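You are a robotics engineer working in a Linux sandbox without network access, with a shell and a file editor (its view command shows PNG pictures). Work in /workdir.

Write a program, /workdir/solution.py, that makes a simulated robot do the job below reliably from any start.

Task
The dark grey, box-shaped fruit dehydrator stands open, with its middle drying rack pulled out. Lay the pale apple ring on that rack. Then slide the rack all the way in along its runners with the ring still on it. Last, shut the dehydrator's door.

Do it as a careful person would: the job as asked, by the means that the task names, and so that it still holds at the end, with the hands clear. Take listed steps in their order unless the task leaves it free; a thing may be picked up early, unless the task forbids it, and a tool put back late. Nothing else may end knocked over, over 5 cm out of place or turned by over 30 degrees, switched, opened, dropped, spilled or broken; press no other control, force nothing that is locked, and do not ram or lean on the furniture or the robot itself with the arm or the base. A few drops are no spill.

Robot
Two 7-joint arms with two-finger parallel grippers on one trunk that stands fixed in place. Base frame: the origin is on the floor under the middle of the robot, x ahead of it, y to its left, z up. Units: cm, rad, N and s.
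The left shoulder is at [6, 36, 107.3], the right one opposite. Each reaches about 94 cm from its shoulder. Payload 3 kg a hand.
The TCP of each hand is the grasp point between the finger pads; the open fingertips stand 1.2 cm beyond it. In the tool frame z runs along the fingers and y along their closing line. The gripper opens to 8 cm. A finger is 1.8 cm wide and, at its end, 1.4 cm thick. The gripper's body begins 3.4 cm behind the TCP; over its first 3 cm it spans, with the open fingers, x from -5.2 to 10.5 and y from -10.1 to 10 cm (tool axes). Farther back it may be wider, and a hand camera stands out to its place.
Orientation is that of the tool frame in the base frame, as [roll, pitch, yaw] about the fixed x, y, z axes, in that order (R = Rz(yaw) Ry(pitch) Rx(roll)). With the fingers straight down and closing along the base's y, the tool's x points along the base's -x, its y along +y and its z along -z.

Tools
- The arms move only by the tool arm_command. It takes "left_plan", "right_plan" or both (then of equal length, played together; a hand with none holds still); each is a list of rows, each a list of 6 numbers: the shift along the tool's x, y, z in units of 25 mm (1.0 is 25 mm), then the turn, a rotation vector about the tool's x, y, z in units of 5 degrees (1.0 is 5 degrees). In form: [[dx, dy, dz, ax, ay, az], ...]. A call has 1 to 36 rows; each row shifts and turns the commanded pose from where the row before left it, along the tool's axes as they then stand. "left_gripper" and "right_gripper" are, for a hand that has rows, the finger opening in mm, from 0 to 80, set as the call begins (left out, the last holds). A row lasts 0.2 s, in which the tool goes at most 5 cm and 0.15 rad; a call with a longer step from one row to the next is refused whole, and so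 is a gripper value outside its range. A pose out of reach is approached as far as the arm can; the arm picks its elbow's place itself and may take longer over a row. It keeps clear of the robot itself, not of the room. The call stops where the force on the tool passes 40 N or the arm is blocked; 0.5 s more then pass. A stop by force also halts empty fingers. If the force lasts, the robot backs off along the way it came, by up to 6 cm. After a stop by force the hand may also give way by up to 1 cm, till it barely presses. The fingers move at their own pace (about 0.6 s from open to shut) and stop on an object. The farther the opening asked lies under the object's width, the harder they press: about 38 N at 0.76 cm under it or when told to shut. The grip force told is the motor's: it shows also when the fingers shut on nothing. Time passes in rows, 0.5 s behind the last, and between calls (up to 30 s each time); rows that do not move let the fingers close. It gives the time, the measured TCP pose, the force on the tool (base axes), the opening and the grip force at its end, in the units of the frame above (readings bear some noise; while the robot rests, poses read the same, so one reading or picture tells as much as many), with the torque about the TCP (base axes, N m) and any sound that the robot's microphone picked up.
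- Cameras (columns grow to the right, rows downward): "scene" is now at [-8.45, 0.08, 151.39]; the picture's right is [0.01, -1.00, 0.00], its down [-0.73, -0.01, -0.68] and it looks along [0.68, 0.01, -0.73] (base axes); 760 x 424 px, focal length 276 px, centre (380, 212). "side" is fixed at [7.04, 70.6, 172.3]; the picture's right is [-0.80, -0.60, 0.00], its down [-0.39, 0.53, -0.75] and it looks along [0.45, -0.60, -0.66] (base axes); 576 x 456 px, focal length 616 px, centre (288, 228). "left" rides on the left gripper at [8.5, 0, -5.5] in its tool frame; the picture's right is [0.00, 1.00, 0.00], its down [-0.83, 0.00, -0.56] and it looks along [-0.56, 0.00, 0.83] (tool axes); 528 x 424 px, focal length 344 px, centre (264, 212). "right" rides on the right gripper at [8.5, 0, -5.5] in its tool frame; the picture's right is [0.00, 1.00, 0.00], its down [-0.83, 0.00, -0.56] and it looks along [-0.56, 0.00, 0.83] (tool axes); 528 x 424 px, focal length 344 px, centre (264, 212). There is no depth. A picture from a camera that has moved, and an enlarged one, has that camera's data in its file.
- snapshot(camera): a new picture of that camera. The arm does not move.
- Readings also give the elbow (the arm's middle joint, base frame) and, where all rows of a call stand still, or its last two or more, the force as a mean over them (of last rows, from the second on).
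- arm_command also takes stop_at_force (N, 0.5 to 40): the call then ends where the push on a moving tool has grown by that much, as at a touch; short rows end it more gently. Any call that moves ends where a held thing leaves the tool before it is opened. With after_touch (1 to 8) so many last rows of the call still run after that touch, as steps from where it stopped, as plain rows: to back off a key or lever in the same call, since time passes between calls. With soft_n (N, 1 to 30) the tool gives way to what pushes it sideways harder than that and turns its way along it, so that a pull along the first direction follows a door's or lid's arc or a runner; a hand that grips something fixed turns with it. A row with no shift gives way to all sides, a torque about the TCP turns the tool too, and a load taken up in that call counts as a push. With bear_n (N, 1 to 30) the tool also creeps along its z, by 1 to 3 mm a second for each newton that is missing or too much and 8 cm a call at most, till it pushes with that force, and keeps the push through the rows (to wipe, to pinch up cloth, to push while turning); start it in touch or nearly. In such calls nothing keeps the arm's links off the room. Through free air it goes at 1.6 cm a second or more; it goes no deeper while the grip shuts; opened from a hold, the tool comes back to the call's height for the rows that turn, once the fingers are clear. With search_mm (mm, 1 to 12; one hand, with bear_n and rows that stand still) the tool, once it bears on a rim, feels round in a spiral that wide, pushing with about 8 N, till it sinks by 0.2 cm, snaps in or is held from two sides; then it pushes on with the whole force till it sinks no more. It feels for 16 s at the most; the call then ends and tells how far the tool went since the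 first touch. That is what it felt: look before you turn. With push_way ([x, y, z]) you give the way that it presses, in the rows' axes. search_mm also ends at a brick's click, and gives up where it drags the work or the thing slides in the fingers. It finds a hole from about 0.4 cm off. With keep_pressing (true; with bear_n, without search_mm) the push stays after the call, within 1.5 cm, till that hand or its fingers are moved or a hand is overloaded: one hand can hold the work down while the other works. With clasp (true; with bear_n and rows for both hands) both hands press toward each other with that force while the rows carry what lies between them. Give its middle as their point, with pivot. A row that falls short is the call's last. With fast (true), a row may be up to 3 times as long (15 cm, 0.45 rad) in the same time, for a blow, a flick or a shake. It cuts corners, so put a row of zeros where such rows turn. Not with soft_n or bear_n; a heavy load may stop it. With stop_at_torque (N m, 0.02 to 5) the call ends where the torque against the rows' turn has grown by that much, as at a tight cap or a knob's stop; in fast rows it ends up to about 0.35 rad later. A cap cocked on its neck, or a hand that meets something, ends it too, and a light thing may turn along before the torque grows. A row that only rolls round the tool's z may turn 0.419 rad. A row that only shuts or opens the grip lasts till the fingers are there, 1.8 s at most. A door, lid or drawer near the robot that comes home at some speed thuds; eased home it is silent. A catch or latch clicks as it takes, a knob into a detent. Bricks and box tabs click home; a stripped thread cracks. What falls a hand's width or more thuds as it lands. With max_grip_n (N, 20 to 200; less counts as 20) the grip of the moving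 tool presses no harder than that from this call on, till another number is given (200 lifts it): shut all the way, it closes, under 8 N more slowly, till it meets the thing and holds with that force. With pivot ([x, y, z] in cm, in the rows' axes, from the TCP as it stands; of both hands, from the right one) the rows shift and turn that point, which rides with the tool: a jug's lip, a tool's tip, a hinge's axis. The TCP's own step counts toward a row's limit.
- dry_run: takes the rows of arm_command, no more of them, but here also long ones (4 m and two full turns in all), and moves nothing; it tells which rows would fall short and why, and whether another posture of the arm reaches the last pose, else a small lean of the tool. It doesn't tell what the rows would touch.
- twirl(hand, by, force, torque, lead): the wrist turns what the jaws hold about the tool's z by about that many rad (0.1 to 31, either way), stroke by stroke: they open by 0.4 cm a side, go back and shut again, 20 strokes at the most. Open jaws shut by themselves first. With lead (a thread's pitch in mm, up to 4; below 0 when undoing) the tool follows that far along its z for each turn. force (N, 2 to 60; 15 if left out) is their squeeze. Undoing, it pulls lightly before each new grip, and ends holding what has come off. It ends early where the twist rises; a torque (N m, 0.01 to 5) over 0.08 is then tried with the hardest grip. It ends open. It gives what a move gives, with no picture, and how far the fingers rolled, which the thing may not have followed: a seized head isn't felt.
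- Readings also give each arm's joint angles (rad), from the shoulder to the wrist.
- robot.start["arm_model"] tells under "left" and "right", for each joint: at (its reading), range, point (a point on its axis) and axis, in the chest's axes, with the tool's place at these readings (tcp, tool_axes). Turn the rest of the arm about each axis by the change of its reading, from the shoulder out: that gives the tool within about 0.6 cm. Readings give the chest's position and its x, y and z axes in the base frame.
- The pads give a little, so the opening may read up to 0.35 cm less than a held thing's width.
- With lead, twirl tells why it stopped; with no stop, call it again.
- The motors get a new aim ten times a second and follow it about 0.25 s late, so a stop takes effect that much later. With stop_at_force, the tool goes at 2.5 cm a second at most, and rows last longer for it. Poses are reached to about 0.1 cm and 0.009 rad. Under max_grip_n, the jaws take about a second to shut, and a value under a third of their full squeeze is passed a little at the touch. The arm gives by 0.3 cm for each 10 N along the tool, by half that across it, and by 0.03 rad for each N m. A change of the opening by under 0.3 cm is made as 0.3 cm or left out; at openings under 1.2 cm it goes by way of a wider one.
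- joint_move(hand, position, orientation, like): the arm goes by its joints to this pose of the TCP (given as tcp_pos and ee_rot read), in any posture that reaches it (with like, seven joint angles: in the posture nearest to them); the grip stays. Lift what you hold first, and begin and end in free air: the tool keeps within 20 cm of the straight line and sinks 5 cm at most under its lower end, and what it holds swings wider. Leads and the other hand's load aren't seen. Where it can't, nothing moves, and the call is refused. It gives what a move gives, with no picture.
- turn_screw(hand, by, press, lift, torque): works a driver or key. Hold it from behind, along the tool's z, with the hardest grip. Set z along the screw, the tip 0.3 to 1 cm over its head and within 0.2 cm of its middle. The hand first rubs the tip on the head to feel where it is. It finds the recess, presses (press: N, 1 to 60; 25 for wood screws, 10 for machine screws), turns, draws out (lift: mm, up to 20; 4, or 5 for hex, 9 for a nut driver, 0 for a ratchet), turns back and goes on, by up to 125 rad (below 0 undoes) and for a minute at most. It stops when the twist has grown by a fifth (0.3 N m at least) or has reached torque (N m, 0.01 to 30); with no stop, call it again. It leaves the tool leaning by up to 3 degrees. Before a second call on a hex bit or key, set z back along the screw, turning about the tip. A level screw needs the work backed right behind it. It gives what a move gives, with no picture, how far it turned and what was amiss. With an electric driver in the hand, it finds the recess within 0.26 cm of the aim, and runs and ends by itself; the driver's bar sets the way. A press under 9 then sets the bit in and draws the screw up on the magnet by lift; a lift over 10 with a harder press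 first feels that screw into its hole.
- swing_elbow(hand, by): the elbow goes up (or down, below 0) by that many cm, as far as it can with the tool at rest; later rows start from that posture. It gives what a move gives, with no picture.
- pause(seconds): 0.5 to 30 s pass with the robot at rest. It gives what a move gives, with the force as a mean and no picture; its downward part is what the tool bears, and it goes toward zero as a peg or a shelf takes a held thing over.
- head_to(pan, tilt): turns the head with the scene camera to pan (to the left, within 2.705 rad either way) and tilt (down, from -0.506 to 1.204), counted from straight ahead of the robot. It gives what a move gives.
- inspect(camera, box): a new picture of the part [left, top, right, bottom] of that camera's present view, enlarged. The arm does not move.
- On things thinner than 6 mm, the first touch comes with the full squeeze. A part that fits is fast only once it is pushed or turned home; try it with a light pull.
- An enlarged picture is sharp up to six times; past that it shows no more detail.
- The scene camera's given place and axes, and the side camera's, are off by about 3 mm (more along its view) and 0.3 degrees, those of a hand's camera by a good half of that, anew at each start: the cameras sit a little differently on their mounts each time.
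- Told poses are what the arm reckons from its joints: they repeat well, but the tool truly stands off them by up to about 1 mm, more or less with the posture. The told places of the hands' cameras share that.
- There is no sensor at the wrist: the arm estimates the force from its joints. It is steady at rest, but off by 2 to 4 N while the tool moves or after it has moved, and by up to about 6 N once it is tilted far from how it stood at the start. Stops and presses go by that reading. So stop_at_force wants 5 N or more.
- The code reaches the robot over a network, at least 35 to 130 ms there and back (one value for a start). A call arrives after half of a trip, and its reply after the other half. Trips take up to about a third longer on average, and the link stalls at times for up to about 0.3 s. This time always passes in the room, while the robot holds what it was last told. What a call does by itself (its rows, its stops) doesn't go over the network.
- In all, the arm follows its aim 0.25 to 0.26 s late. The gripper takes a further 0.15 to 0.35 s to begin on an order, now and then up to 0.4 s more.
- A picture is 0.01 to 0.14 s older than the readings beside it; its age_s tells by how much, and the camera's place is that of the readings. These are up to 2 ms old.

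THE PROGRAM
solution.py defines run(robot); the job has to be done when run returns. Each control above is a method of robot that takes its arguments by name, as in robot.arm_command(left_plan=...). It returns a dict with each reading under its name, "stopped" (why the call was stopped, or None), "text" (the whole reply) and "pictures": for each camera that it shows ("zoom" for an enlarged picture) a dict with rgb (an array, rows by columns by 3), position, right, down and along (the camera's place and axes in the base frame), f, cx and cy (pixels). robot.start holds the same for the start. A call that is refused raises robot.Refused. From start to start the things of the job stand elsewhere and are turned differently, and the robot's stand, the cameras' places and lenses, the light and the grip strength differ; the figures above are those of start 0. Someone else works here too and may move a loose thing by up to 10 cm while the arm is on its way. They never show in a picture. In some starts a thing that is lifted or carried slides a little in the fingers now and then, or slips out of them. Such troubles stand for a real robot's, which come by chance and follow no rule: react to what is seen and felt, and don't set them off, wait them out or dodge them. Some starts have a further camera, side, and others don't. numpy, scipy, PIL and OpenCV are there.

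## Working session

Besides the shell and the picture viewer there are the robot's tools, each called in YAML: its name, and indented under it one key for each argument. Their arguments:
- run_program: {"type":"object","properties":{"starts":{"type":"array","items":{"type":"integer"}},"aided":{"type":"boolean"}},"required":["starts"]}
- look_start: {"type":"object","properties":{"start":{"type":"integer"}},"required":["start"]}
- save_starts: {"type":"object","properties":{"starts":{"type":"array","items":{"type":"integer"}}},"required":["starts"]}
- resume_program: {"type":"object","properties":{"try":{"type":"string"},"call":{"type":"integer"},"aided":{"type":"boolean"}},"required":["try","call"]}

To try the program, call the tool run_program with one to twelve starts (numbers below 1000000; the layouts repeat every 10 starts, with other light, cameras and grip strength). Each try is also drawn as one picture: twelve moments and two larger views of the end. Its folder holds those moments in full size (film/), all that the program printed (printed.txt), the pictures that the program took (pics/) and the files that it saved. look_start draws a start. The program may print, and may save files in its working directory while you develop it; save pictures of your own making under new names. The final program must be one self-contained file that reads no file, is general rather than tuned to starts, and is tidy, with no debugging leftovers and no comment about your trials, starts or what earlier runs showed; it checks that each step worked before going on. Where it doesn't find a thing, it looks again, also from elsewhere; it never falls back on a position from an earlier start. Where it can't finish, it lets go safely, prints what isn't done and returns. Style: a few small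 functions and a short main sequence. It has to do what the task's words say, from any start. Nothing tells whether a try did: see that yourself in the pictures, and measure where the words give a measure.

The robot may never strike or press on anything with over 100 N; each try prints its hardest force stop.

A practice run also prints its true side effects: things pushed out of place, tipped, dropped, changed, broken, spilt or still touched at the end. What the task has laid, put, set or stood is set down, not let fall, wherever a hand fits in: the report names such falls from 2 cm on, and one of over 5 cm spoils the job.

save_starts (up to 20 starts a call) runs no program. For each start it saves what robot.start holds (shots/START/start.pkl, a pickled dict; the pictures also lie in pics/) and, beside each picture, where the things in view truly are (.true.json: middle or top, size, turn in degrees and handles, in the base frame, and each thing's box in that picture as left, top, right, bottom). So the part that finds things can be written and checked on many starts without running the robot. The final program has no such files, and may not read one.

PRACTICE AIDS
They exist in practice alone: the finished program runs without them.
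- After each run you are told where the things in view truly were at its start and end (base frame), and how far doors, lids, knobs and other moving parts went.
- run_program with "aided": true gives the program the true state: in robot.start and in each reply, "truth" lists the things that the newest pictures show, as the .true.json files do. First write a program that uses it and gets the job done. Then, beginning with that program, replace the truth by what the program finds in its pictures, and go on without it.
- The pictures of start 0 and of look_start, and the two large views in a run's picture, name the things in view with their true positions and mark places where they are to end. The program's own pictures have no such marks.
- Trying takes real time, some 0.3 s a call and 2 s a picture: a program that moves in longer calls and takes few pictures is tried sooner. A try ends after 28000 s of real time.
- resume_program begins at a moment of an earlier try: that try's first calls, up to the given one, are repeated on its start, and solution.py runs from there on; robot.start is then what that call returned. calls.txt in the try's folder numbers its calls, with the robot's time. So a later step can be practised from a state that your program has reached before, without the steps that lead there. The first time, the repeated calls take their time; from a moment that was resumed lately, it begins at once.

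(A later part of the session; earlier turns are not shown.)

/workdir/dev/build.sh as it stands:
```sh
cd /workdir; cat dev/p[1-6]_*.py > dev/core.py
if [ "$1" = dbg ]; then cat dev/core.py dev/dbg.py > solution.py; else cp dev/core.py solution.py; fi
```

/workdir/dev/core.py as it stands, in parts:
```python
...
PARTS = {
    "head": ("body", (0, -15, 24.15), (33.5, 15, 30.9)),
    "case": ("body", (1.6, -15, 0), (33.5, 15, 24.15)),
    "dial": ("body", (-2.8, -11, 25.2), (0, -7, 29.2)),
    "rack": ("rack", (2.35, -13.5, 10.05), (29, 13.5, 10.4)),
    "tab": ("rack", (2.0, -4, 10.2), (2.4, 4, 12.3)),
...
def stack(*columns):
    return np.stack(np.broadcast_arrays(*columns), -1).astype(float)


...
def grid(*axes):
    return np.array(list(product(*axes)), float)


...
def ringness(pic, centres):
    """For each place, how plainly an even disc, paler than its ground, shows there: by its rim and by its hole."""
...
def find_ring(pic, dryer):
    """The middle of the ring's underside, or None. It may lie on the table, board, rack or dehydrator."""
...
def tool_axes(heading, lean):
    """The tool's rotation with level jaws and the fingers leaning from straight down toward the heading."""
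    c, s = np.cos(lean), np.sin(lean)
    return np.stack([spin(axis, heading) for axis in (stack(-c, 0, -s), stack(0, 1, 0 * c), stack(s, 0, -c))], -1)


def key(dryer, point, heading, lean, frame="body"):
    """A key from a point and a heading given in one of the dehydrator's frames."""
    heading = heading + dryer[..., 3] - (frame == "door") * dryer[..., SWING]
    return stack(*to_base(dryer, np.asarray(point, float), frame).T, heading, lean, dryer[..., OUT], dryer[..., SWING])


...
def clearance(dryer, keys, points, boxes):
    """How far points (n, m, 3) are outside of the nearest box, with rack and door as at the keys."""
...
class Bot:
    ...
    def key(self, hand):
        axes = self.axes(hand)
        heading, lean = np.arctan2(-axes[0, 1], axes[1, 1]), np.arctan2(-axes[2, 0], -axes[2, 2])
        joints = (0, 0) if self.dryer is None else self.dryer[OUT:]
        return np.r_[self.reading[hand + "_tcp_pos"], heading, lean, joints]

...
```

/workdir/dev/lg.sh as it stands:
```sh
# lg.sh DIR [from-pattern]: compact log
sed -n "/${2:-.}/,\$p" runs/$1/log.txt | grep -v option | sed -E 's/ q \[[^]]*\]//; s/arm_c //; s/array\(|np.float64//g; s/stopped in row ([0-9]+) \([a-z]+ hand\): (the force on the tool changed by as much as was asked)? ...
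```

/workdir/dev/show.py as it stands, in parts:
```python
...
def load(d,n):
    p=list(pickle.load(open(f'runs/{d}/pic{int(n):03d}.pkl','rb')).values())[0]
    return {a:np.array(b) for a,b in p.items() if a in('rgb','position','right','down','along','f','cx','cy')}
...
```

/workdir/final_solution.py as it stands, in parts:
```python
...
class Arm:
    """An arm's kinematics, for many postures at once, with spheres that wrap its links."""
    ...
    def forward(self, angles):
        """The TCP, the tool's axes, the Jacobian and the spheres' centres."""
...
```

run_program:
  starts: [34,53,22,38]
  aided: true

```text
start 34: the program ran to its end; ended at 354 s after 173 calls; force stops 0; side effects: apple ring was dropped, not set down; apple ring was let fall 7 cm into its place; picture: runs/021_start34/film.png
truly, at the start (base frame, cm): apple ring middle [62.0, 42.9, 87.7], turned 180.0 degrees; middle drying tray top [55.0, -5.0, 96.4], turned 180.0 degrees; middle drying tray middle [56.3, -5.0, 96.2], slid to 18.0 (shut 0.0, open 20.0); dehydrator door middle [43.9, 14.5, 98.0], turned to 110.0 degrees (shut 0.0, open 110.0); dehydrator dial middle [57.4, -14.0, 113.2], turned to 0.0 degrees (shut 0.0, open 150.0); fruit dehydrator middle [75.2, -5.0, 101.5], turned -90.0 degrees; top drying tray middle [74.3, -5.0, 103.2], slid to 0.0 (shut 0.0, open 20.0)
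truly, at the end (base frame, cm): apple ring middle [63.7, 43.8, 87.7], turned 52.0 degrees; middle drying tray top [55.0, -5.0, 96.4], turned 180.0 degrees; middle drying tray middle [56.3, -5.0, 96.2], slid to 18.0 (shut 0.0, open 20.0); dehydrator door middle [43.9, 14.5, 98.0], turned to 110.0 degrees (shut 0.0, open 110.0)
truly, parts that move: middle drying tray slides from 0 (shut) to 200 (open) mm: 180 at the start, 180 to 180 on the way, 180 at the end; dehydrator door turns from 0 (shut) to 110 (open) degrees: 110 at the start, 110 to 110 on the way, 110 at the end; dehydrator dial turns from 0 (shut) to 150 (open) degrees: 0 at the start, 0 to 0 on the way, 0 at the end; top drying tray slides from 0 (shut) to 200 (open) mm: 0 at the start, 0 to 0 on the way, 0 at the end; steriliser thermostat turns from 0 (shut) to 160 (open) degrees: 0 at the start, 0 to 0 on the way, 0 at the end

start 53: the program ran to its end; ended at 327 s after 165 calls; force stops 0; side effects: apple ring was let fall 4 cm into its place; picture: runs/021_start53/film.png
truly, at the start (base frame, cm): apple ring middle [62.0, 35.9, 87.7], turned 180.0 degrees; middle drying tray top [55.0, 0.0, 96.4], turned 180.0 degrees; middle drying tray middle [56.3, 0.0, 96.2], slid to 18.0 (shut 0.0, open 20.0); dehydrator door middle [44.0, 19.5, 98.0], turned to 110.0 degrees (shut 0.0, open 110.0); dehydrator dial middle [57.4, -9.0, 113.2], turned to 0.0 degrees (shut 0.0, open 150.0); top drying tray middle [74.3, 0.0, 103.2], slid to 0.0 (shut 0.0, open 20.0); fruit dehydrator middle [75.2, 0.0, 101.5], turned -90.0 degrees; bottom drying tray middle [74.3, 0.0, 89.2], slid to 0.0 (shut 0.0, open 20.0); apple ring board middle [62.0, 38.9, 86.7], turned 180.0 degrees
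truly, at the end (base frame, cm): apple ring middle [62.4, 35.8, 87.7], turned -72.0 degrees; middle drying tray top [55.0, 0.0, 96.4], turned 180.0 degrees; middle drying tray middle [56.3, 0.0, 96.2], slid to 18.0 (shut 0.0, open 20.0); dehydrator door middle [44.0, 19.5, 98.0], turned to 110.0 degrees (shut 0.0, open 110.0)
truly, parts that move: middle drying tray slides from 0 (shut) to 200 (open) mm: 180 at the start, 180 to 180 on the way, 180 at the end; dehydrator door turns from 0 (shut) to 110 (open) degrees: 110 at the start, 110 to 110 on the way, 110 at the end; dehydrator dial turns from 0 (shut) to 150 (open) degrees: 0 at the start, 0 to 0 on the way, 0 at the end; top drying tray slides from 0 (shut) to 200 (open) mm: 0 at the start, 0 to 0 on the way, 0 at the end; bottom drying tray slides from 0 (shut) to 200 (open) mm: 0 at the start, 0 to 0 on the way, 0 at the end; steriliser thermostat turns from 0 (shut) to 160 (open) degrees: 0 at the start, 0 to 0 on the way, 0 at the end

start 22: the program ran to its end; ended at 418 s after 199 calls; force stops 0; side effects: none; picture: runs/021_start22/film.png
truly, at the start (base frame, cm): apple ring middle [62.0, 52.0, 87.7], turned 180.0 degrees; middle drying tray top [55.0, 0.0, 96.4], turned 180.0 degrees; middle drying tray middle [56.3, 0.0, 96.2], slid to 18.0 (shut 0.0, open 20.0); dehydrator door middle [44.0, 19.5, 98.0], turned to 110.0 degrees (shut 0.0, open 110.0); dehydrator dial middle [57.4, -9.0, 113.2], turned to 0.0 degrees (shut 0.0, open 150.0); fruit dehydrator middle [75.2, 0.0, 101.5], turned -90.0 degrees; top drying tray middle [74.3, 0.0, 103.2], slid to 0.0 (shut 0.0, open 20.0)
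truly, at the end (base frame, cm): apple ring middle [63.1, 52.9, 87.7], turned -168.0 degrees; middle drying tray top [55.0, 0.0, 96.4], turned 180.0 degrees; middle drying tray middle [56.3, 0.0, 96.2], slid to 18.0 (shut 0.0, open 20.0); dehydrator door middle [44.0, 19.5, 98.0], turned to 110.0 degrees (shut 0.0, open 110.0)
truly, parts that move: middle drying tray slides from 0 (shut) to 200 (open) mm: 180 at the start, 180 to 180 on the way, 180 at the end; dehydrator door turns from 0 (shut) to 110 (open) degrees: 110 at the start, 110 to 110 on the way, 110 at the end; dehydrator dial turns from 0 (shut) to 150 (open) degrees: 0 at the start, 0 to 0 on the way, 0 at the end; top drying tray slides from 0 (shut) to 200 (open) mm: 0 at the start, 0 to 0 on the way, 0 at the end; steriliser thermostat turns from 0 (shut) to 160 (open) degrees: 0 at the start, 0 to 0 on the way, 0 at the end

start 38: the program ran to its end; ended at 390 s after 190 calls; force stops 0; side effects: none; picture: runs/021_start38/film.png
truly, at the start (base frame, cm): apple ring middle [47.4, 50.3, 87.7], turned -135.0 degrees; middle drying tray top [67.2, 10.6, 96.4], turned -135.0 degrees; middle drying tray middle [68.1, 11.5, 96.2], slid to 18.0 (shut 0.0, open 20.0); dehydrator door middle [45.6, 16.6, 98.0], turned to 110.0 degrees (shut 0.0, open 110.0); dehydrator dial middle [75.2, 6.0, 113.2], turned to 0.0 degrees (shut 0.0, open 150.0); fruit dehydrator middle [81.5, 24.9, 101.5], turned -45.0 degrees; top drying tray middle [80.8, 24.3, 103.2], slid to 0.0 (shut 0.0, open 20.0); apple ring board middle [45.3, 52.4, 86.7], turned -135.0 degrees
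truly, at the end (base frame, cm): apple ring middle [48.8, 51.7, 87.7], turned -128.0 degrees; middle drying tray top [67.2, 10.6, 96.4], turned -135.0 degrees; middle drying tray middle [68.1, 11.5, 96.2], slid to 18.0 (shut 0.0, open 20.0); dehydrator door middle [45.6, 16.6, 98.0], turned to 110.0 degrees (shut 0.0, open 110.0); steriliser lid middle [19.8, 86.3, 115.0], turned -45.0 degrees
truly, parts that move: middle drying tray slides from 0 (shut) to 200 (open) mm: 180 at the start, 180 to 180 on the way, 180 at the end; dehydrator door turns from 0 (shut) to 110 (open) degrees: 110 at the start, 110 to 110 on the way, 110 at the end; dehydrator dial turns from 0 (shut) to 150 (open) degrees: 0 at the start, 0 to 0 on the way, 0 at the end; top drying tray slides from 0 (shut) to 200 (open) mm: 0 at the start, 0 to 0 on the way, 0 at the end; bottom drying tray slides from 0 (shut) to 200 (open) mm: 0 at the start, 0 to 0 on the way, 0 at the end; steriliser thermostat turns from 0 (shut) to 160 (open) degrees: 0 at the start, 0 to 0 on the way, 0 at the end
```

```bash
cd /workdir && cp final_solution.py solution.py; for s in 34 53 22 38; do echo "== $s"; grep CYC runs/021_start$s/log.txt | sed 's/CYC //; s/0\././g'; done
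```

```text
== 34
0 A20 ok -.07,.96/6.01 F17 -.01,1.02/6.01 -.07,1.00/6.01 -.03,1.04/5.98 -.04,.97/5.98 .00,1.06/5.98
1 B40 ok .27,.90/6.19 F31 .24,.97/6.19 .34,.97/6.19 .24,.93/6.19 .31,.91/6.11 .33,.98/6.11
2 C20deep SLIP .05,.97/5.85 F16 -.07,.98/5.85 1.68,13.86/3.72
3 D80 SLIP -.05,.96/5.77 F31 -.05,.99/5.75 -.06,.99/5.75 4.41,22.50/4.78
4 A20 SLIP .43,.95/6.24 F17 .58,4.86/5.12
5 B40 SLIP .03,.90/6.03 F31 .09,.93/6.03 .14,.96/6.03 4.50,22.48/2.73
6 C20deep ok .31,.87/6.27 F17 .23,.86/6.27 .25,.92/6.27 .19,.91/6.27 .35,.93/6.27 .26,.89/6.27
7 D80 SLIP .33,.97/6.19 F31 .37,.99/6.19 .32,1.01/6.19 .26,.97/6.19 4.30,22.42/.00
8 A20 ok .04,.91/5.98 F17 .16,.92/5.98 .07,.99/5.95 .14,1.00/5.95 .11,.97/5.95 .10,1.00/5.95
9 B40 ok .32,.88/5.80 F31 .36,.94/5.98 .30,.95/5.80 .36,.94/5.80 .35,.93/5.80 .33,.97/5.80
10 C20deep SLIP .08,.87/5.85 F16 .06,.93/5.85 3.13,18.98/5.33
11 D80 ok .20,.89/5.88 F30 .21,.95/5.88 .21,.94/5.88 .18,.91/5.88 .28,.97/5.88 .29,.98/5.88
12 A20 SLIP .10,.95/5.93 F17 .09,.99/5.93 .05,.95/5.93 .01,.98/5.93 4.18,22.54/4.16
13 B40 SLIP .00,.97/6.03 F31 -.03,1.00/6.03 .01,.97/6.03 -.02,.99/6.03 -.04,.95/6.03 1.21,11.43/2.47
14 C20deep SLIP .37,.95/5.85 F18 .38,.91/5.85 .33,.97/5.85 .27,.93/5.85 3.34,22.61/4.08
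15 D80 ok .10,1.06/5.90 F31 .16,1.05/5.90 .18,1.04/5.90 .19,1.01/5.90 .21,1.00/5.90 .41,1.03/5.75
== 53
0 D80 SLIP .33,.95/6.11 F30 .31,1.02/6.11 1.49,11.70/.19
1 A20 SLIP .05,.93/6.22 F17 .09,.92/6.22 .02,1.02/6.22 .02,.97/6.21 4.24,22.50/3.57
2 B40 ok .07,1.01/6.06 F28 .13,1.01/6.06 .07,.98/6.06 .10,1.00/6.06 .04,1.02/6.06 .07,1.00/6.06
3 C20deep ok .36,.88/6.06 F18 .38,.89/6.06 .39,.82/6.06 .36,.93/6.06 .34,.85/6.06 .41,.85/6.06
4 D80 SLIP .23,1.01/5.90 F29 .40,4.88/3.01
5 A20 SLIP .26,.98/5.90 F17 .26,.93/5.90 .30,.99/5.90 3.82,22.65/5.33
6 B40 ok .24,.99/5.79 F29 .17,1.03/5.79 .26,1.04/5.79 .18,1.08/5.79 .18,1.02/5.79 .18,1.03/5.73
7 C20deep ok -.05,.88/6.22 F18 -.09,.99/6.22 -.09,.92/6.22 -.06,.94/6.22 -.11,.98/6.22 -.03,.97/6.22
8 D80 ok .12,.98/6.11 F28 .12,.99/6.10 .11,1.00/6.10 .14,1.04/6.10 .17,1.06/6.10 .13,1.08/6.10
9 A20 SLIP .11,.99/6.21 F18 .32,4.83/5.58
10 B40 SLIP .17,.94/6.11 F28 .19,1.06/6.11 .20,1.08/6.11 4.22,22.47/2.54
11 C20deep SLIP .00,1.01/6.11 F18 .07,.97/6.11 .02,.92/6.11 -.01,.95/6.11 -.02,.98/6.11 .10,2.11/6.11
12 D80 SLIP .22,.92/5.81 F29 .25,.99/5.81 .17,1.01/5.81 .15,1.00/5.81 4.05,22.51/1.63
13 A20 SLIP .21,1.07/6.30 F17 .16,1.06/6.30 2.74,16.67/4.61
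14 B40 ok -.01,1.00/6.06 F28 -.04,1.05/6.06 -.20,1.10/5.74 -.25,1.04/5.74 -.19,1.06/5.74 -.25,1.04/5.74
15 C20deep SLIP .27,.87/5.90 F16 .23,.92/6.05
== 22
0 B40 ok .32,.86/5.88 F39 .35,.89/5.88 .34,.93/5.85 .31,.90/5.85 .37,.84/5.85 .27,.85/5.85
1 C20deep ok .14,.82/6.10 F19 .17,.84/6.10 .12,.85/6.10 .15,.89/6.08 .15,.85/6.08 .19,.87/6.08
2 D80 ok .41,.83/5.96 F40 .47,.84/5.96 .48,.90/5.96 .45,.85/5.96 .44,.84/5.96 .46,.85/5.96
3 A20 ok .30,.82/6.27 F18 .27,.89/6.27 .31,.87/6.27 .26,.81/6.27 .25,.85/6.27 .25,.86/6.27
4 B40 ok .15,.89/6.13 F40 .14,.98/6.13 .13,.95/6.13 .12,1.00/6.13 .11,.98/6.13 .17,1.00/6.13
5 C20deep ok -.12,.84/6.19 F18 -.16,.85/6.19 -.12,.85/6.19 -.06,.92/6.19 -.09,.96/6.19 -.10,.95/6.19
6 D80 ok .13,.91/5.77 F40 .15,.97/5.77 .13,.97/5.77 .15,.91/5.77 .14,.90/5.77 .14,.94/5.77
7 A20 ok .25,.83/6.02 F19 .23,.90/6.02 .24,.91/6.02 .21,.94/6.02 .19,.92/6.02 .25,.87/6.02
8 B40 ok .30,.93/6.08 F39 .36,.94/6.08 .33,.93/6.08 .30,.94/6.08 .39,.96/6.08 .33,.95/6.08
9 C20deep ok .25,.85/5.96 F17 .22,.90/5.96 .24,.91/5.96 .27,.84/5.96 .23,.84/5.96 .27,.85/5.96
10 D80 ok .31,.85/5.80 F40 .33,.87/5.80 .36,.86/5.80 .29,.85/5.80 .26,.86/5.80 .25,.93/5.80
11 A20 ok .30,.91/6.24 F17 .32,.97/6.24 .29,.93/6.24 .31,.99/6.24 .30,.94/6.24 .31,.94/6.24
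12 B40 ok .38,.84/5.91 F40 .39,.83/5.91 .34,.85/5.91 .36,.87/5.91 .37,.89/5.88 .36,.87/5.91
13 C20deep ok .05,.82/5.85 F18 .09,.87/5.85 .09,.93/5.85 .07,.87/5.85 .08,.89/5.85 .11,.84/5.85
14 D80 ok .14,.92/5.77 F40 .11,.97/5.77 .21,.96/5.77 .14,.92/5.77 .15,.92/5.77 .16,.98/5.77
15 A20 ok .31,.85/5.85 F18 .25,.89/5.85 .30,.88/5.85 .33,.90/5.85 .28,.87/5.85 .32,.87/5.85
== 38
0 blocked
1 A20 ok .32,.95/6.12 F17 .25,.98/6.12 .24,1.04/6.12 .25,.94/6.12 .29,.96/6.12 .30,1.01/6.10
2 B40 ok .15,.92/6.20 F26 .07,1.01/6.20 .11,1.01/6.20 .08,1.06/6.20 .09,.96/6.20 .15,.95/6.20
3 C20deep ok .23,.97/6.20 F16 .24,.96/6.20 .27,.89/6.20 .29,.93/6.20 .27,.94/6.20 .31,.94/6.20
4 D80 ok .18,.95/6.20 F28 .11,.94/6.20 .15,1.00/6.20 .14,1.01/6.20 .15,1.04/6.20 .17,.96/6.20
5 A20 ok .10,.91/6.28 F15 .11,.94/6.28 .06,.96/6.28 .10,.97/6.28 .06,.96/6.28 .10,.90/6.28
6 B40 ok -.05,1.05/6.12 F28 -.04,1.04/6.12 -.10,.99/6.12 -.06,1.02/6.12 -.07,.94/6.12 -.03,.97/6.12
7 C20deep ok .33,.97/6.33 F16 .40,.93/6.33 .33,.92/6.33 .38,.96/6.33 .39,.97/6.33 .34,.97/6.33
8 D80 ok .31,.87/6.22 F29 .26,.96/6.22 .37,.88/6.22 .35,.91/6.22 .25,.95/6.22 .32,.92/6.22
9 A20 ok .06,.96/6.05 F17 .09,1.03/6.05 .09,.93/6.05 .09,1.00/6.05 .08,1.05/6.05 .04,1.01/6.05
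10 B40 ok .38,.94/6.12 F28 .42,.94/6.12 .41,1.02/6.12 .44,1.03/6.12 .41,.97/6.12 .37,1.00/6.12
11 C20deep ok .28,.98/6.17 F18 .28,.95/6.17 .27,.99/6.17 .24,.91/6.17 .27,.99/6.17 .27,.90/6.17
12 D80 ok .16,.92/6.17 F28 .11,.96/6.17 .13,1.04/6.17 .12,1.00/6.17 .19,.97/6.17 .12,1.03/6.17
13 A20 ok .23,1.06/6.15 F16 .21,.99/6.15 .18,1.02/6.15 .20,.98/6.15 .15,1.04/6.15 .21,1.03/6.15
14 B40 ok .33,.95/6.05 F28 .36,1.00/6.05 .37,1.00/6.05 .32,1.02/6.05 .29,.99/6.05 .36,.99/6.05
15 C20deep ok .04,.86/6.25 F15 .02,.93/6.25 .02,.88/6.25 .08,.87/6.25 .06,.93/6.25 .09,.88/6.25
```

```bash
cd /workdir && cat /tmp/rp.py; cat dev/fake.py; nproc
```

```text
import sys,pickle,numpy as np,time
sys.path.insert(0,'dev'); import fake; from fake import C
from multiprocessing import Pool
def job(a):
    i,ring=a
    t=pickle.load(open(f'runs/003_start{i}/pics.pkl','rb'))['truth']; s=np.array([*t['O'][:2],86,t['yaw'],18,np.radians(110)])
    bot=C.Bot(fake.Fake(pickle.load(open(f'shots/{i}/start.pkl','rb')))); bot.dryer=s; opts=[]
    C.LOG=lambda *a:opts.append('%s%.0f'%(a[1][0],a[2])) if len(a[3])>6 else None
    class Done(Exception): pass
    def ci(bot,hand,keys,r): raise Done(hand,np.degrees([keys[2][3]-s[3],keys[2][4]]).round())
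    C.close_in=ci
    try: C.move_ring(bot,C.to_base(s,np.array(ring,float)),[])
    except Done as d: print(i,ring,'OK',d.args,' '.join(opts),flush=True)
    except C.Trouble: print(i,ring,'FAIL',' '.join(opts),flush=True)
J=eval(sys.argv[1])
Pool(2).map(job,J,1)
"""Kinematic stand-in: perception replaced by truth, contacts by simple rules."""
import pickle, sys, time, numpy as np
sys.path.insert(0,'dev'); import core as C
from scipy.spatial.transform import Rotation as Rot
np.set_printoptions(suppress=True,linewidth=220,precision=2)
VERB=False
class Fake:
    Refused=KeyError
    def __init__(s,start):
        s.start=start; s.arms={h:C.Arm(start,h) for h in C.HANDS}; s.r={k:v for k,v in start.items() if k!='pictures'}; s.miss=0
    def arm_command(s,**k):
        h='left' if 'left_plan' in k else 'right'; p=np.array(s.r[h+'_tcp_pos']); R=Rot.from_euler('xyz',s.r[h+'_ee_rot']).as_matrix(); q=np.array([s.r[h+'_joint angles']])
        for row in np.array(k[h+'_plan']):
            assert np.linalg.norm(row[:3])*2.5<=5 and np.radians(5*np.linalg.norm(row[3:]))<=.15
            p=p+R@row[:3]*2.5; R=R@Rot.from_rotvec(np.radians(5*row[3:])).as_matrix()
            key=np.r_[p,np.arctan2(-R[0,1],R[1,1]),np.arctan2(-R[2,0],-R[2,2])]
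            q,e,_=s.arms[h].track(q,key[None]); s.miss=max(s.miss,e[0])
            if e[0]>0.25 and VERB: print("miss",h,key,q[0],e[0])
        s.r=dict(s.r); s.r[h+'_tcp_pos']=list(p); s.r[h+'_ee_rot']=list(Rot.from_matrix(R).as_euler('xyz')); s.r[h+'_joint angles']=list(q[0]); s.r['stopped']=None
        if h+'_gripper' in k: g=k[h+'_gripper']; s.r[h+'_finger_gap']=6.3 if g==25 else g/10; s.r[h+'_grasp_force']=18*(g==25)
        return s.r
    def joint_move(s,hand,position,orientation,like):
        s.r=dict(s.r); s.r[hand+'_joint angles']=like; return s.r
    def snapshot(s,camera): return {'pictures':{camera:None}}
    def head_to(s,**k): return s.r
PLAN=C.prepare
def trial(start,state,ring,verbose=True,only=None):
    f=Fake(start); W={'ring':C.to_base(state,np.array(ring,float))}; out=[]
    C.rough_states=lambda p:[state]; C.scan_joint=lambda p,d,j:d; C.fit_dryer=lambda p,d,s:(d,1)
    C.find_ring=lambda p,d:W['ring']; C.ring_on_rack=lambda p,d:True
    def touch(s,hand,goal,force,step=0):
        k=np.array(goal); here=s.key(hand)
        if k[2]<here[2]-1: k[2]+=1
        else: k[:3]-=1.5*(k[:3]-here[:3])/np.linalg.norm(k[:3]-here[:3])
        s.follow(hand,[k]); return True
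    C.Bot.touch=touch; opts=[]; C.LOG=lambda *a:opts.append('%s%.0f(%.1f)'%(a[1][0],a[2],a[3][0]))
    def prepare(bot,route,guess,spread,**kw):
        dryer=bot.dryer; C.park(bot); out.extend('PARK'+o for o in opts if float(o[1:o.index('(')])>=1000)
        t=time.time(); opts.clear(); name=route.__qualname__.split('.')[0]
        try: hand,keys=PLAN(bot,route,guess,spread,**kw)
        except C.Trouble:
            out.append('\n  FAIL %s %s'%(name,opts)); opts.clear(); raise
        arm=bot.arms[hand]; q=np.array([bot.reading[hand+'_joint angles']]); K=[bot.key(hand)]+keys; room=[];fing=[];j5=0
        for a,b in zip(K,K[1:]):
            m=[]
            for k in np.linspace(a,b,25)[1:]:
                q,e,S=arm.track(q,k[None]); m.append(C.clearance(dryer,k[None],S,[*C.PARTS.values(),C.WORKTOP])[0]-arm.radii); j5=max(j5,abs(q[0,4]))
            m=np.min(m,0); room.append(m[:-5].min()); fing.append(m[-5:].min())
        L=lambda k:np.r_[C.to_part(dryer,k[:3]),np.degrees([k[3]-dryer[3],k[4]])].round().astype(int)
        if name=='hand_pictures': out.append('%s%s:%.0f'%(name[0],hand[0],min(room+fing)))
        elif only is None or name in only: out.append('\n   %s %s room %.1f(k%d) j5 %.1f tips %s %s t%.0f '%(name[:5],hand[0]+','.join(opts),min(room),np.argmin(room),j5,np.round(fing,1) if name=='ring_route' else '',' '.join(str(L(keys[i])) for i in {'ring_route':(2,5,-1),'push_rack':(1,3),'swing_door':(2,8),'press_door':(4,)}[name]),time.time()-t))
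        opts.clear(); return hand,keys
    C.prepare=prepare; t=time.time()
    C.run(f)
    print(np.r_[state[:2],np.degrees(state[3])],ring,'miss %.1f'%f.miss,'%.0fs'%(time.time()-t),' '.join(out),flush=True)
if __name__=='__main__':
    for i in map(int,sys.argv[1:]):
        t=pickle.load(open(f'runs/003_start{i%10}/pics.pkl','rb'))['truth']; s=np.array([*t['O'][:2],86,t['yaw'],18,np.radians(110)])
        trial(pickle.load(open(f'shots/{i}/start.pkl','rb')),s,(C.to_part(s,t['ring'])-[0,0,.3]).round(1))
2
```

```bash
cd /workdir && cat > /tmp/map.py <<'E'
import sys,numpy as np
sys.path.insert(0,'dev'); import core as C
s=np.array([100,0,0,0,18,np.radians(110)])
palm=C.grid([-5.2,3.3],np.linspace(-10,10,7),[-3.4,-6.4,-9.4],[0]); P=np.r_[palm,C.WRIST]
def best(a,c,z,hmax):
    G=C.grid(np.arange(-hmax,hmax+.01,.1),np.arange(-.3,.51,.04)); h,l=G.T
    tip=1.2*np.cos(l)+.9*np.abs(np.sin(l))
    k=C.key(s,C.stack(a,c,z+tip),h,l); R=C.tool_axes(h,l)
    pts=k[:,None,:3]+np.einsum('nij,mj->nmi',R,P[:,:3])
    room=(C.clearance(s,k,pts,[*C.PARTS.values(),C.WORKTOP])-P[:,3]).min(1)
    i=np.argmax(room-.3*np.abs(h)); return room[i],h[i],l[i]
print('rack: rows a, cols c');cs=[-10,-5,0,3,5,7,9,11,13]; print('    ',*['%-14d'%c for c in cs])
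for a in range(-13,1):
    print('%4d'%a,*['%4.1f/%4.1f/%3.1f '%best(a,c,10.4,1.8) for c in cs])
print('table');cs=[18,19,20,21,22,23,24,26,28]; print('    ',*['%-14d'%c for c in cs])
for a in range(-8,12,3):
    print('%4d'%a,*['%4.1f/%4.1f/%3.1f '%best(a,c,0,1.8) for c in cs])
E
python3 /tmp/map.py
```

```text
rack: rows a, cols c
     -10            -5             0              3              5              7              9              11             13            
 -13  4.1/ 0.4/0.2   3.5/ 0.6/-0.1   3.4/ 0.5/-0.2   3.4/-0.5/-0.2   3.2/ 1.2/-0.1   2.7/ 1.0/0.0   2.0/ 1.0/0.1   1.2/ 1.1/0.2   0.2/ 0.0/0.5 
 -12  4.0/ 0.5/0.2   3.0/ 0.5/-0.1   3.0/ 0.0/-0.1   3.1/-0.5/-0.1   2.9/ 0.8/0.0   2.6/ 1.4/0.1   2.0/ 1.4/0.1   1.0/ 1.3/0.2   0.2/ 0.1/0.4 
 -11  3.6/ 0.6/0.3   2.7/ 0.5/0.0   2.9/ 0.0/0.0   2.7/-0.1/0.0   2.3/ 0.7/0.1   2.3/ 1.5/0.2   2.0/ 1.4/0.2   1.1/ 1.3/0.3   0.2/-0.2/0.3 
 -10  3.2/-0.2/0.3   2.4/ 0.0/0.3   2.8/ 0.0/0.1   2.6/ 0.4/0.1   1.8/ 0.6/0.1   1.5/ 1.6/0.1   1.4/ 1.5/0.3   0.8/ 0.0/0.1   0.1/-0.2/0.5 
  -9  2.5/ 0.0/0.4   1.9/ 0.3/0.3   2.1/ 0.0/0.1   2.4/-0.4/0.1   1.2/ 0.6/0.2   0.7/ 0.0/0.0   0.6/-0.3/0.5   0.6/ 0.0/0.2   0.1/ 1.2/0.5 
  -8  1.9/ 0.0/0.4   1.7/ 0.3/0.3   1.6/-0.2/0.1   1.7/-0.4/0.2   0.8/ 0.5/0.2   0.8/ 0.1/0.1   0.2/-0.3/0.5   0.4/ 0.0/0.4  -0.1/ 0.5/0.5 
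  -7  1.3/ 0.6/0.4   1.3/ 0.3/0.4   1.1/-0.3/0.2   1.3/-0.3/0.2   0.3/-0.3/0.1   0.6/ 0.1/0.2   0.0/ 0.2/0.1   0.3/-0.3/0.5  -0.1/ 0.6/0.4 
  -6  0.9/ 0.6/0.5   0.8/ 0.2/0.4   0.5/ 0.0/0.2   0.8/-0.3/0.3   0.3/-0.3/0.2   0.5/ 0.1/0.3  -0.1/ 0.0/0.2   0.2/-0.2/0.2  -0.2/ 0.3/0.5 
  -5  0.3/ 0.5/0.5   0.4/ 0.2/0.5   0.3/-0.2/0.3   0.5/-0.2/0.3  -0.0/-0.3/0.3   0.6/-0.3/0.4   0.0/ 0.0/0.3   0.2/-0.2/0.5  -0.2/ 0.4/0.5 
  -4 -0.5/ 0.0/0.5   0.0/ 0.1/0.5   0.2/ 0.0/0.3   0.2/ 0.0/0.3  -0.1/-0.2/0.3   0.4/-0.3/0.5   0.1/ 0.0/0.3  -0.1/-0.1/0.4  -0.3/ 0.1/0.5 
  -3 -1.5/ 0.0/0.5  -0.4/-0.2/0.5   0.4/ 0.0/0.5   0.4/ 0.0/0.5  -0.3/ 0.2/0.5   0.2/-0.2/0.5   0.1/ 0.0/0.4  -0.2/-0.1/0.5  -0.3/ 0.2/0.5 
  -2 -2.5/ 0.0/0.5  -1.0/-0.1/0.5   0.0/ 0.0/0.5   0.0/ 0.0/0.5  -0.3/ 0.0/0.5  -0.1/-0.1/0.5   0.0/ 0.0/0.5  -0.2/-0.1/0.5  -0.9/ 0.1/0.5 
  -1 -3.4/ 0.0/0.5  -1.3/ 0.0/0.5  -0.7/ 0.0/0.5  -0.7/ 0.0/0.5  -0.7/ 0.0/0.5  -0.7/ 0.0/0.5  -0.7/ 0.0/0.5  -0.7/ 0.0/0.5  -1.3/ 0.1/0.5 
   0 -3.3/ 0.0/0.4  -1.7/ 0.0/0.5  -1.7/ 0.0/0.5  -1.7/ 0.0/0.5  -1.7/ 0.0/0.5  -1.7/ 0.0/0.5  -1.7/ 0.0/0.5  -1.7/ 0.0/0.5  -2.1/ 0.0/0.5 
table
     18             19             20             21             22             23             24             26             28            
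  -8 -1.3/ 0.7/-0.3  -0.6/ 0.7/-0.3  -0.1/-1.2/0.5  -0.1/ 1.2/-0.1   0.4/ 1.2/-0.1   0.4/ 0.0/-0.3   1.1/-1.8/0.4   2.3/-1.8/0.3   3.1/-1.8/0.1 
  -5 -0.6/-1.6/0.5  -0.2/-1.1/0.5  -0.1/-1.2/0.5   0.2/-0.5/0.5   0.2/-0.1/-0.2   1.2/-1.8/0.4   1.7/-1.8/0.3   2.8/-1.8/0.2   3.7/-1.7/0.1 
  -2 -0.2/-1.1/0.5  -0.0/-1.2/0.5   0.2/-0.5/0.5   0.4/-0.7/0.4   1.2/-1.8/0.4   1.8/-1.8/0.3   2.4/-1.8/0.2   3.3/-1.8/0.1   4.0/-1.7/0.1 
   1  0.0/-0.6/0.5   0.2/-0.8/0.5   0.2/-0.7/0.4   0.6/-0.6/0.2   1.2/-1.7/0.4   1.9/-1.7/0.3   2.5/-1.7/0.2   3.7/-1.7/0.1   4.4/-1.6/-0.0 
   4 -0.2/-1.3/0.5  -0.2/-1.2/0.5   0.4/-1.7/0.5   1.2/-1.7/0.4   1.8/-1.7/0.3   2.4/-1.7/0.2   3.0/-1.7/0.2   3.7/-1.6/0.1   4.5/-1.5/-0.0 
   7 -0.2/-1.5/0.5   0.2/-1.6/0.5   0.8/-1.6/0.4   1.5/-1.6/0.3   2.1/-1.6/0.3   2.5/-1.6/0.2   3.0/-1.6/0.2   3.7/-1.4/0.1   4.5/-1.3/-0.0 
  10 -0.2/-1.6/0.5   0.4/-1.6/0.5   1.1/-1.6/0.4   1.6/-1.6/0.3   2.1/-1.5/0.3   2.6/-1.5/0.2   3.0/-1.5/0.2   3.7/-1.4/0.1   4.5/-1.3/-0.0 
```

```bash
cd /workdir && W=140 sh dev/lg.sh 013_start14 'DROP' | head -24; python3 - <<'E'
import sys,json,numpy as np,pickle
sys.path.insert(0,'dev'); import core as C
from PIL import Image
j=json.load(open('runs/016_start53/pics/035_left.json')); print(j)
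E
```

```text
DROP at 4 0.6 [-7.72 4.54 34.02]
 #24 t67 l 4 [ 51.3 -0.12 120.02] F [ 0.9 2.3 -0.4] gap 7.97 gf 0.0 heard: thud
 #25 t68 l 3 [ 47.74 -3.82 118.79] F [-0.2 1.2 -3.8] gap 5.58 gf 0.1 
 #26 t71 l 8 [ 48.79 -3.7 100.6 ] F [-0.2 0.3 -1.8] gap 2.48 gf 0.0 
<< carry_ring False
 #27 t73 l 6 [ 48.79 -3.7 100.6 ] F [ 0.2 0. -1.7] gap 8.0 gf 0.0 
 #28 t75 l 8 [ 48.54 -3.67 110.65] F [ 1.1 -0.8 -2.7] gap 8.0 gf 0.0 
 #29 snapshot left
find_ring ([51.69, -0.15, 96.34]), [-7.33, 4.62, 10.33])) 0.5s
 #30 t82 l 21 [ 31.85 49.99 129.92] F [ 0.5 0.6 -0.2] gap 8.0 gf 0.1 
>> close_in
 #31 t93 r 23 [ 49.85 0.47 111.25] F [ 0.2 -1.2 -1.9] gap 8.0 gf 0.1 
 #32 snapshot right
find_ring ([51.96, -0.17, 96.23]), [-7.06, 4.6 , 10.22])) 1.1s
 #33 t96 r 3 [ 50.88 0.22 105.38] F [ 1.4 -2.1 0.6] gap 8.0 gf 0.1 
 #34 snapshot right
find_ring ([51.93, -0.16, 96.33]), [-7.09, 4.61, 10.33])) 1.1s
 #35 t100 r 3 [51.87 -0.18 99.67] F [ 0.9 -1.9 -0.9] gap 8.0 gf 0.1 
 #36 snapshot right
find_ring ([51.87, -0.11, 96.42]), [-7.15, 4.66, 10.41])) 1.0s
<< close_in 
>> grip_ring
 #37 t102 r 1 [51.97 -0.11 99.62] F [-0.8 -4.7 -0.1] gap 8.0 gf 0.1 STOP1 the force on the tool passed its limit at 40 N (the readings are f
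 #38 t108 r 23 [ 32.01 -50.04 130.08] F [ 1.3 -0.1 -1.8] gap 8.0 gf 0.0 
{'position': [50.98, 36.89, 116.26], 'right': [0.1094, 0.994, -0.0003], 'down': [0.8261, -0.0908, 0.5561], 'along': [0.5527, -0.061, -0.8312], 'f': 343.8, 'cx': 264.0, 'cy': 212.0, 'age_s': 0.024}
```

```bash
cd /workdir && cmp solution.py final_solution.py && echo same; grep -E '#3[157] ' runs/013_start14/log.txt | cut -c1-420; grep fit_dryer runs/013_start14/log.txt | tail -1; python3 - <<'E'
import sys,re,numpy as np,pickle
sys.path.insert(0,'dev'); import core as C
np.set_printoptions(suppress=True,precision=1,linewidth=200)
L=open('runs/013_start14/log.txt').read()
st=pickle.load(open('shots/4/start.pkl','rb')); arm=C.Arm(st,'right')
s=np.array([59.0,-4.8,86,0,18,np.radians(110)])
for n in (33,35,37):
    q=np.array([[float(x) for x in re.search(r'#%d .*? q \[([^]]*)\]'%n,L).group(1).split()]])
    tcp,R,_,S=arm.forward(q); R=R[0]; k=np.r_[tcp[0],np.arctan2(-R[0,1],R[1,1]),np.arctan2(-R[2,0],-R[2,2]),s[4:]]
    out=[]
    for name,b in C.PARTS.items():
        r=(C.clearance(s,k[None],S,[b])[0]-arm.radii)[:-5]; out.append('%s %.1f(%d)'%(name,r.min(),r.argmin()))
    print(n,tcp[0],k[3:5].round(2).tolist(),*out)
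E
```

```text
same
  #31 t93 arm_c r 23 [ 49.85   0.47 111.25] q [ 0.03  0.01  0.7   1.98 -0.14  1.1   1.1 ] F [ 0.2 -1.2 -1.9] gap 8.0 gf 0.1 
  #35 t100 arm_c r 3 [51.87 -0.18 99.67] q [ 0.05  0.18  0.66  2.1  -0.31  0.83  1.21] F [ 0.9 -1.9 -0.9] gap 8.0 gf 0.1 
  #37 t102 arm_c r 1 [51.97 -0.11 99.62] q [ 0.05  0.19  0.65  2.09 -0.32  0.85  1.22] F [-0.8 -4.7 -0.1] gap 8.0 gf 0.1 stopped in row 1 (right hand): the force on the tool passed its limit at 40 N (the readings are from after the stop); the commanded pose is now the measured one
fit_dryer (array([ 59.03,  -4.76,  86.01,   0.05,  18.28, 109.57]), np.float64(0.43)) 0.7s
33 [ 50.7   0.5 105.7] [-0.31, 0.15] head 0.8(26) case 2.4(26) dial 4.6(8) rack 11.3(50) tab 10.1(50) door 0.7(26) window 5.3(47) knob 17.8(50)
35 [ 51.8   0.1 100. ] [-0.31, 0.15] head 0.6(28) case 1.3(26) dial 4.2(10) rack 5.6(50) tab 4.7(50) door 0.8(27) window 2.0(47) knob 16.4(50)
37 [52.3 -0.6 99.7] [-0.33, 0.14] head 0.4(51) case 0.7(26) dial 3.8(10) rack 5.3(50) tab 4.3(50) door 1.2(47) window 2.3(47) knob 16.9(50)
```

```bash
cd /workdir && sh dev/build.sh && python3 - <<'E'
import sys,json,numpy as np
sys.path.insert(0,'dev'); import core as C
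from PIL import Image
np.set_printoptions(suppress=True,precision=2,linewidth=200)
s=np.array([59.0,10.2,86,0,18,np.radians(110)])
for n in ('039_left','044_right','046_right','049_right','051_right','056_left','058_left','061_left'):
    j=json.load(open(f'runs/016_start55/pics/{n}.json')); p={k:np.array(v) for k,v in j.items()}; p['rgb']=np.array(Image.open(f'runs/016_start55/pics/{n}.png').convert('RGB'))
    c=C.grid(np.arange(45,50,.2),np.arange(9,13.5,.2),[96.4]); sc=C.ringness(p,c); i=sc.min(0).argmax()
    print(n,p['position'],C.find_ring(p,s),sc[:,i],c[i])
E
```

```text
039_left [ 38.63  13.87 123.33] [47.1  11.2  96.21] [3.83 5.57] [47.2 10.6 96.4]
044_right [ 38.33  12.38 116.59] [47.46 11.3  95.92] [5.2  5.32] [47.6 11.  96.4]
046_right [ 38.81  12.64 110.63] [47.52 11.3  95.98] [4.53 4.53] [47.6 11.6 96.4]
049_right [ 38.89  12.61 104.6 ] None [1.94 2.04] [47.6 11.2 96.4]
051_right [ 38.71  12.6  114.45] [47.44 11.3  95.99] [5.24 5.5 ] [47.6 11.4 96.4]
056_left [ 38.86  12.67 116.53] [47.18 11.16 96.24] [3.44 4.31] [47.4 10.8 96.4]
058_left [ 38.57  12.61 110.79] [47.32 11.15 96.21] [4.07 4.33] [47.6 11.2 96.4]
061_left [ 38.78  12.47 104.81] [47.04 11.16 96.51] [3.31 3.54] [47.  11.6 96.4]
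```

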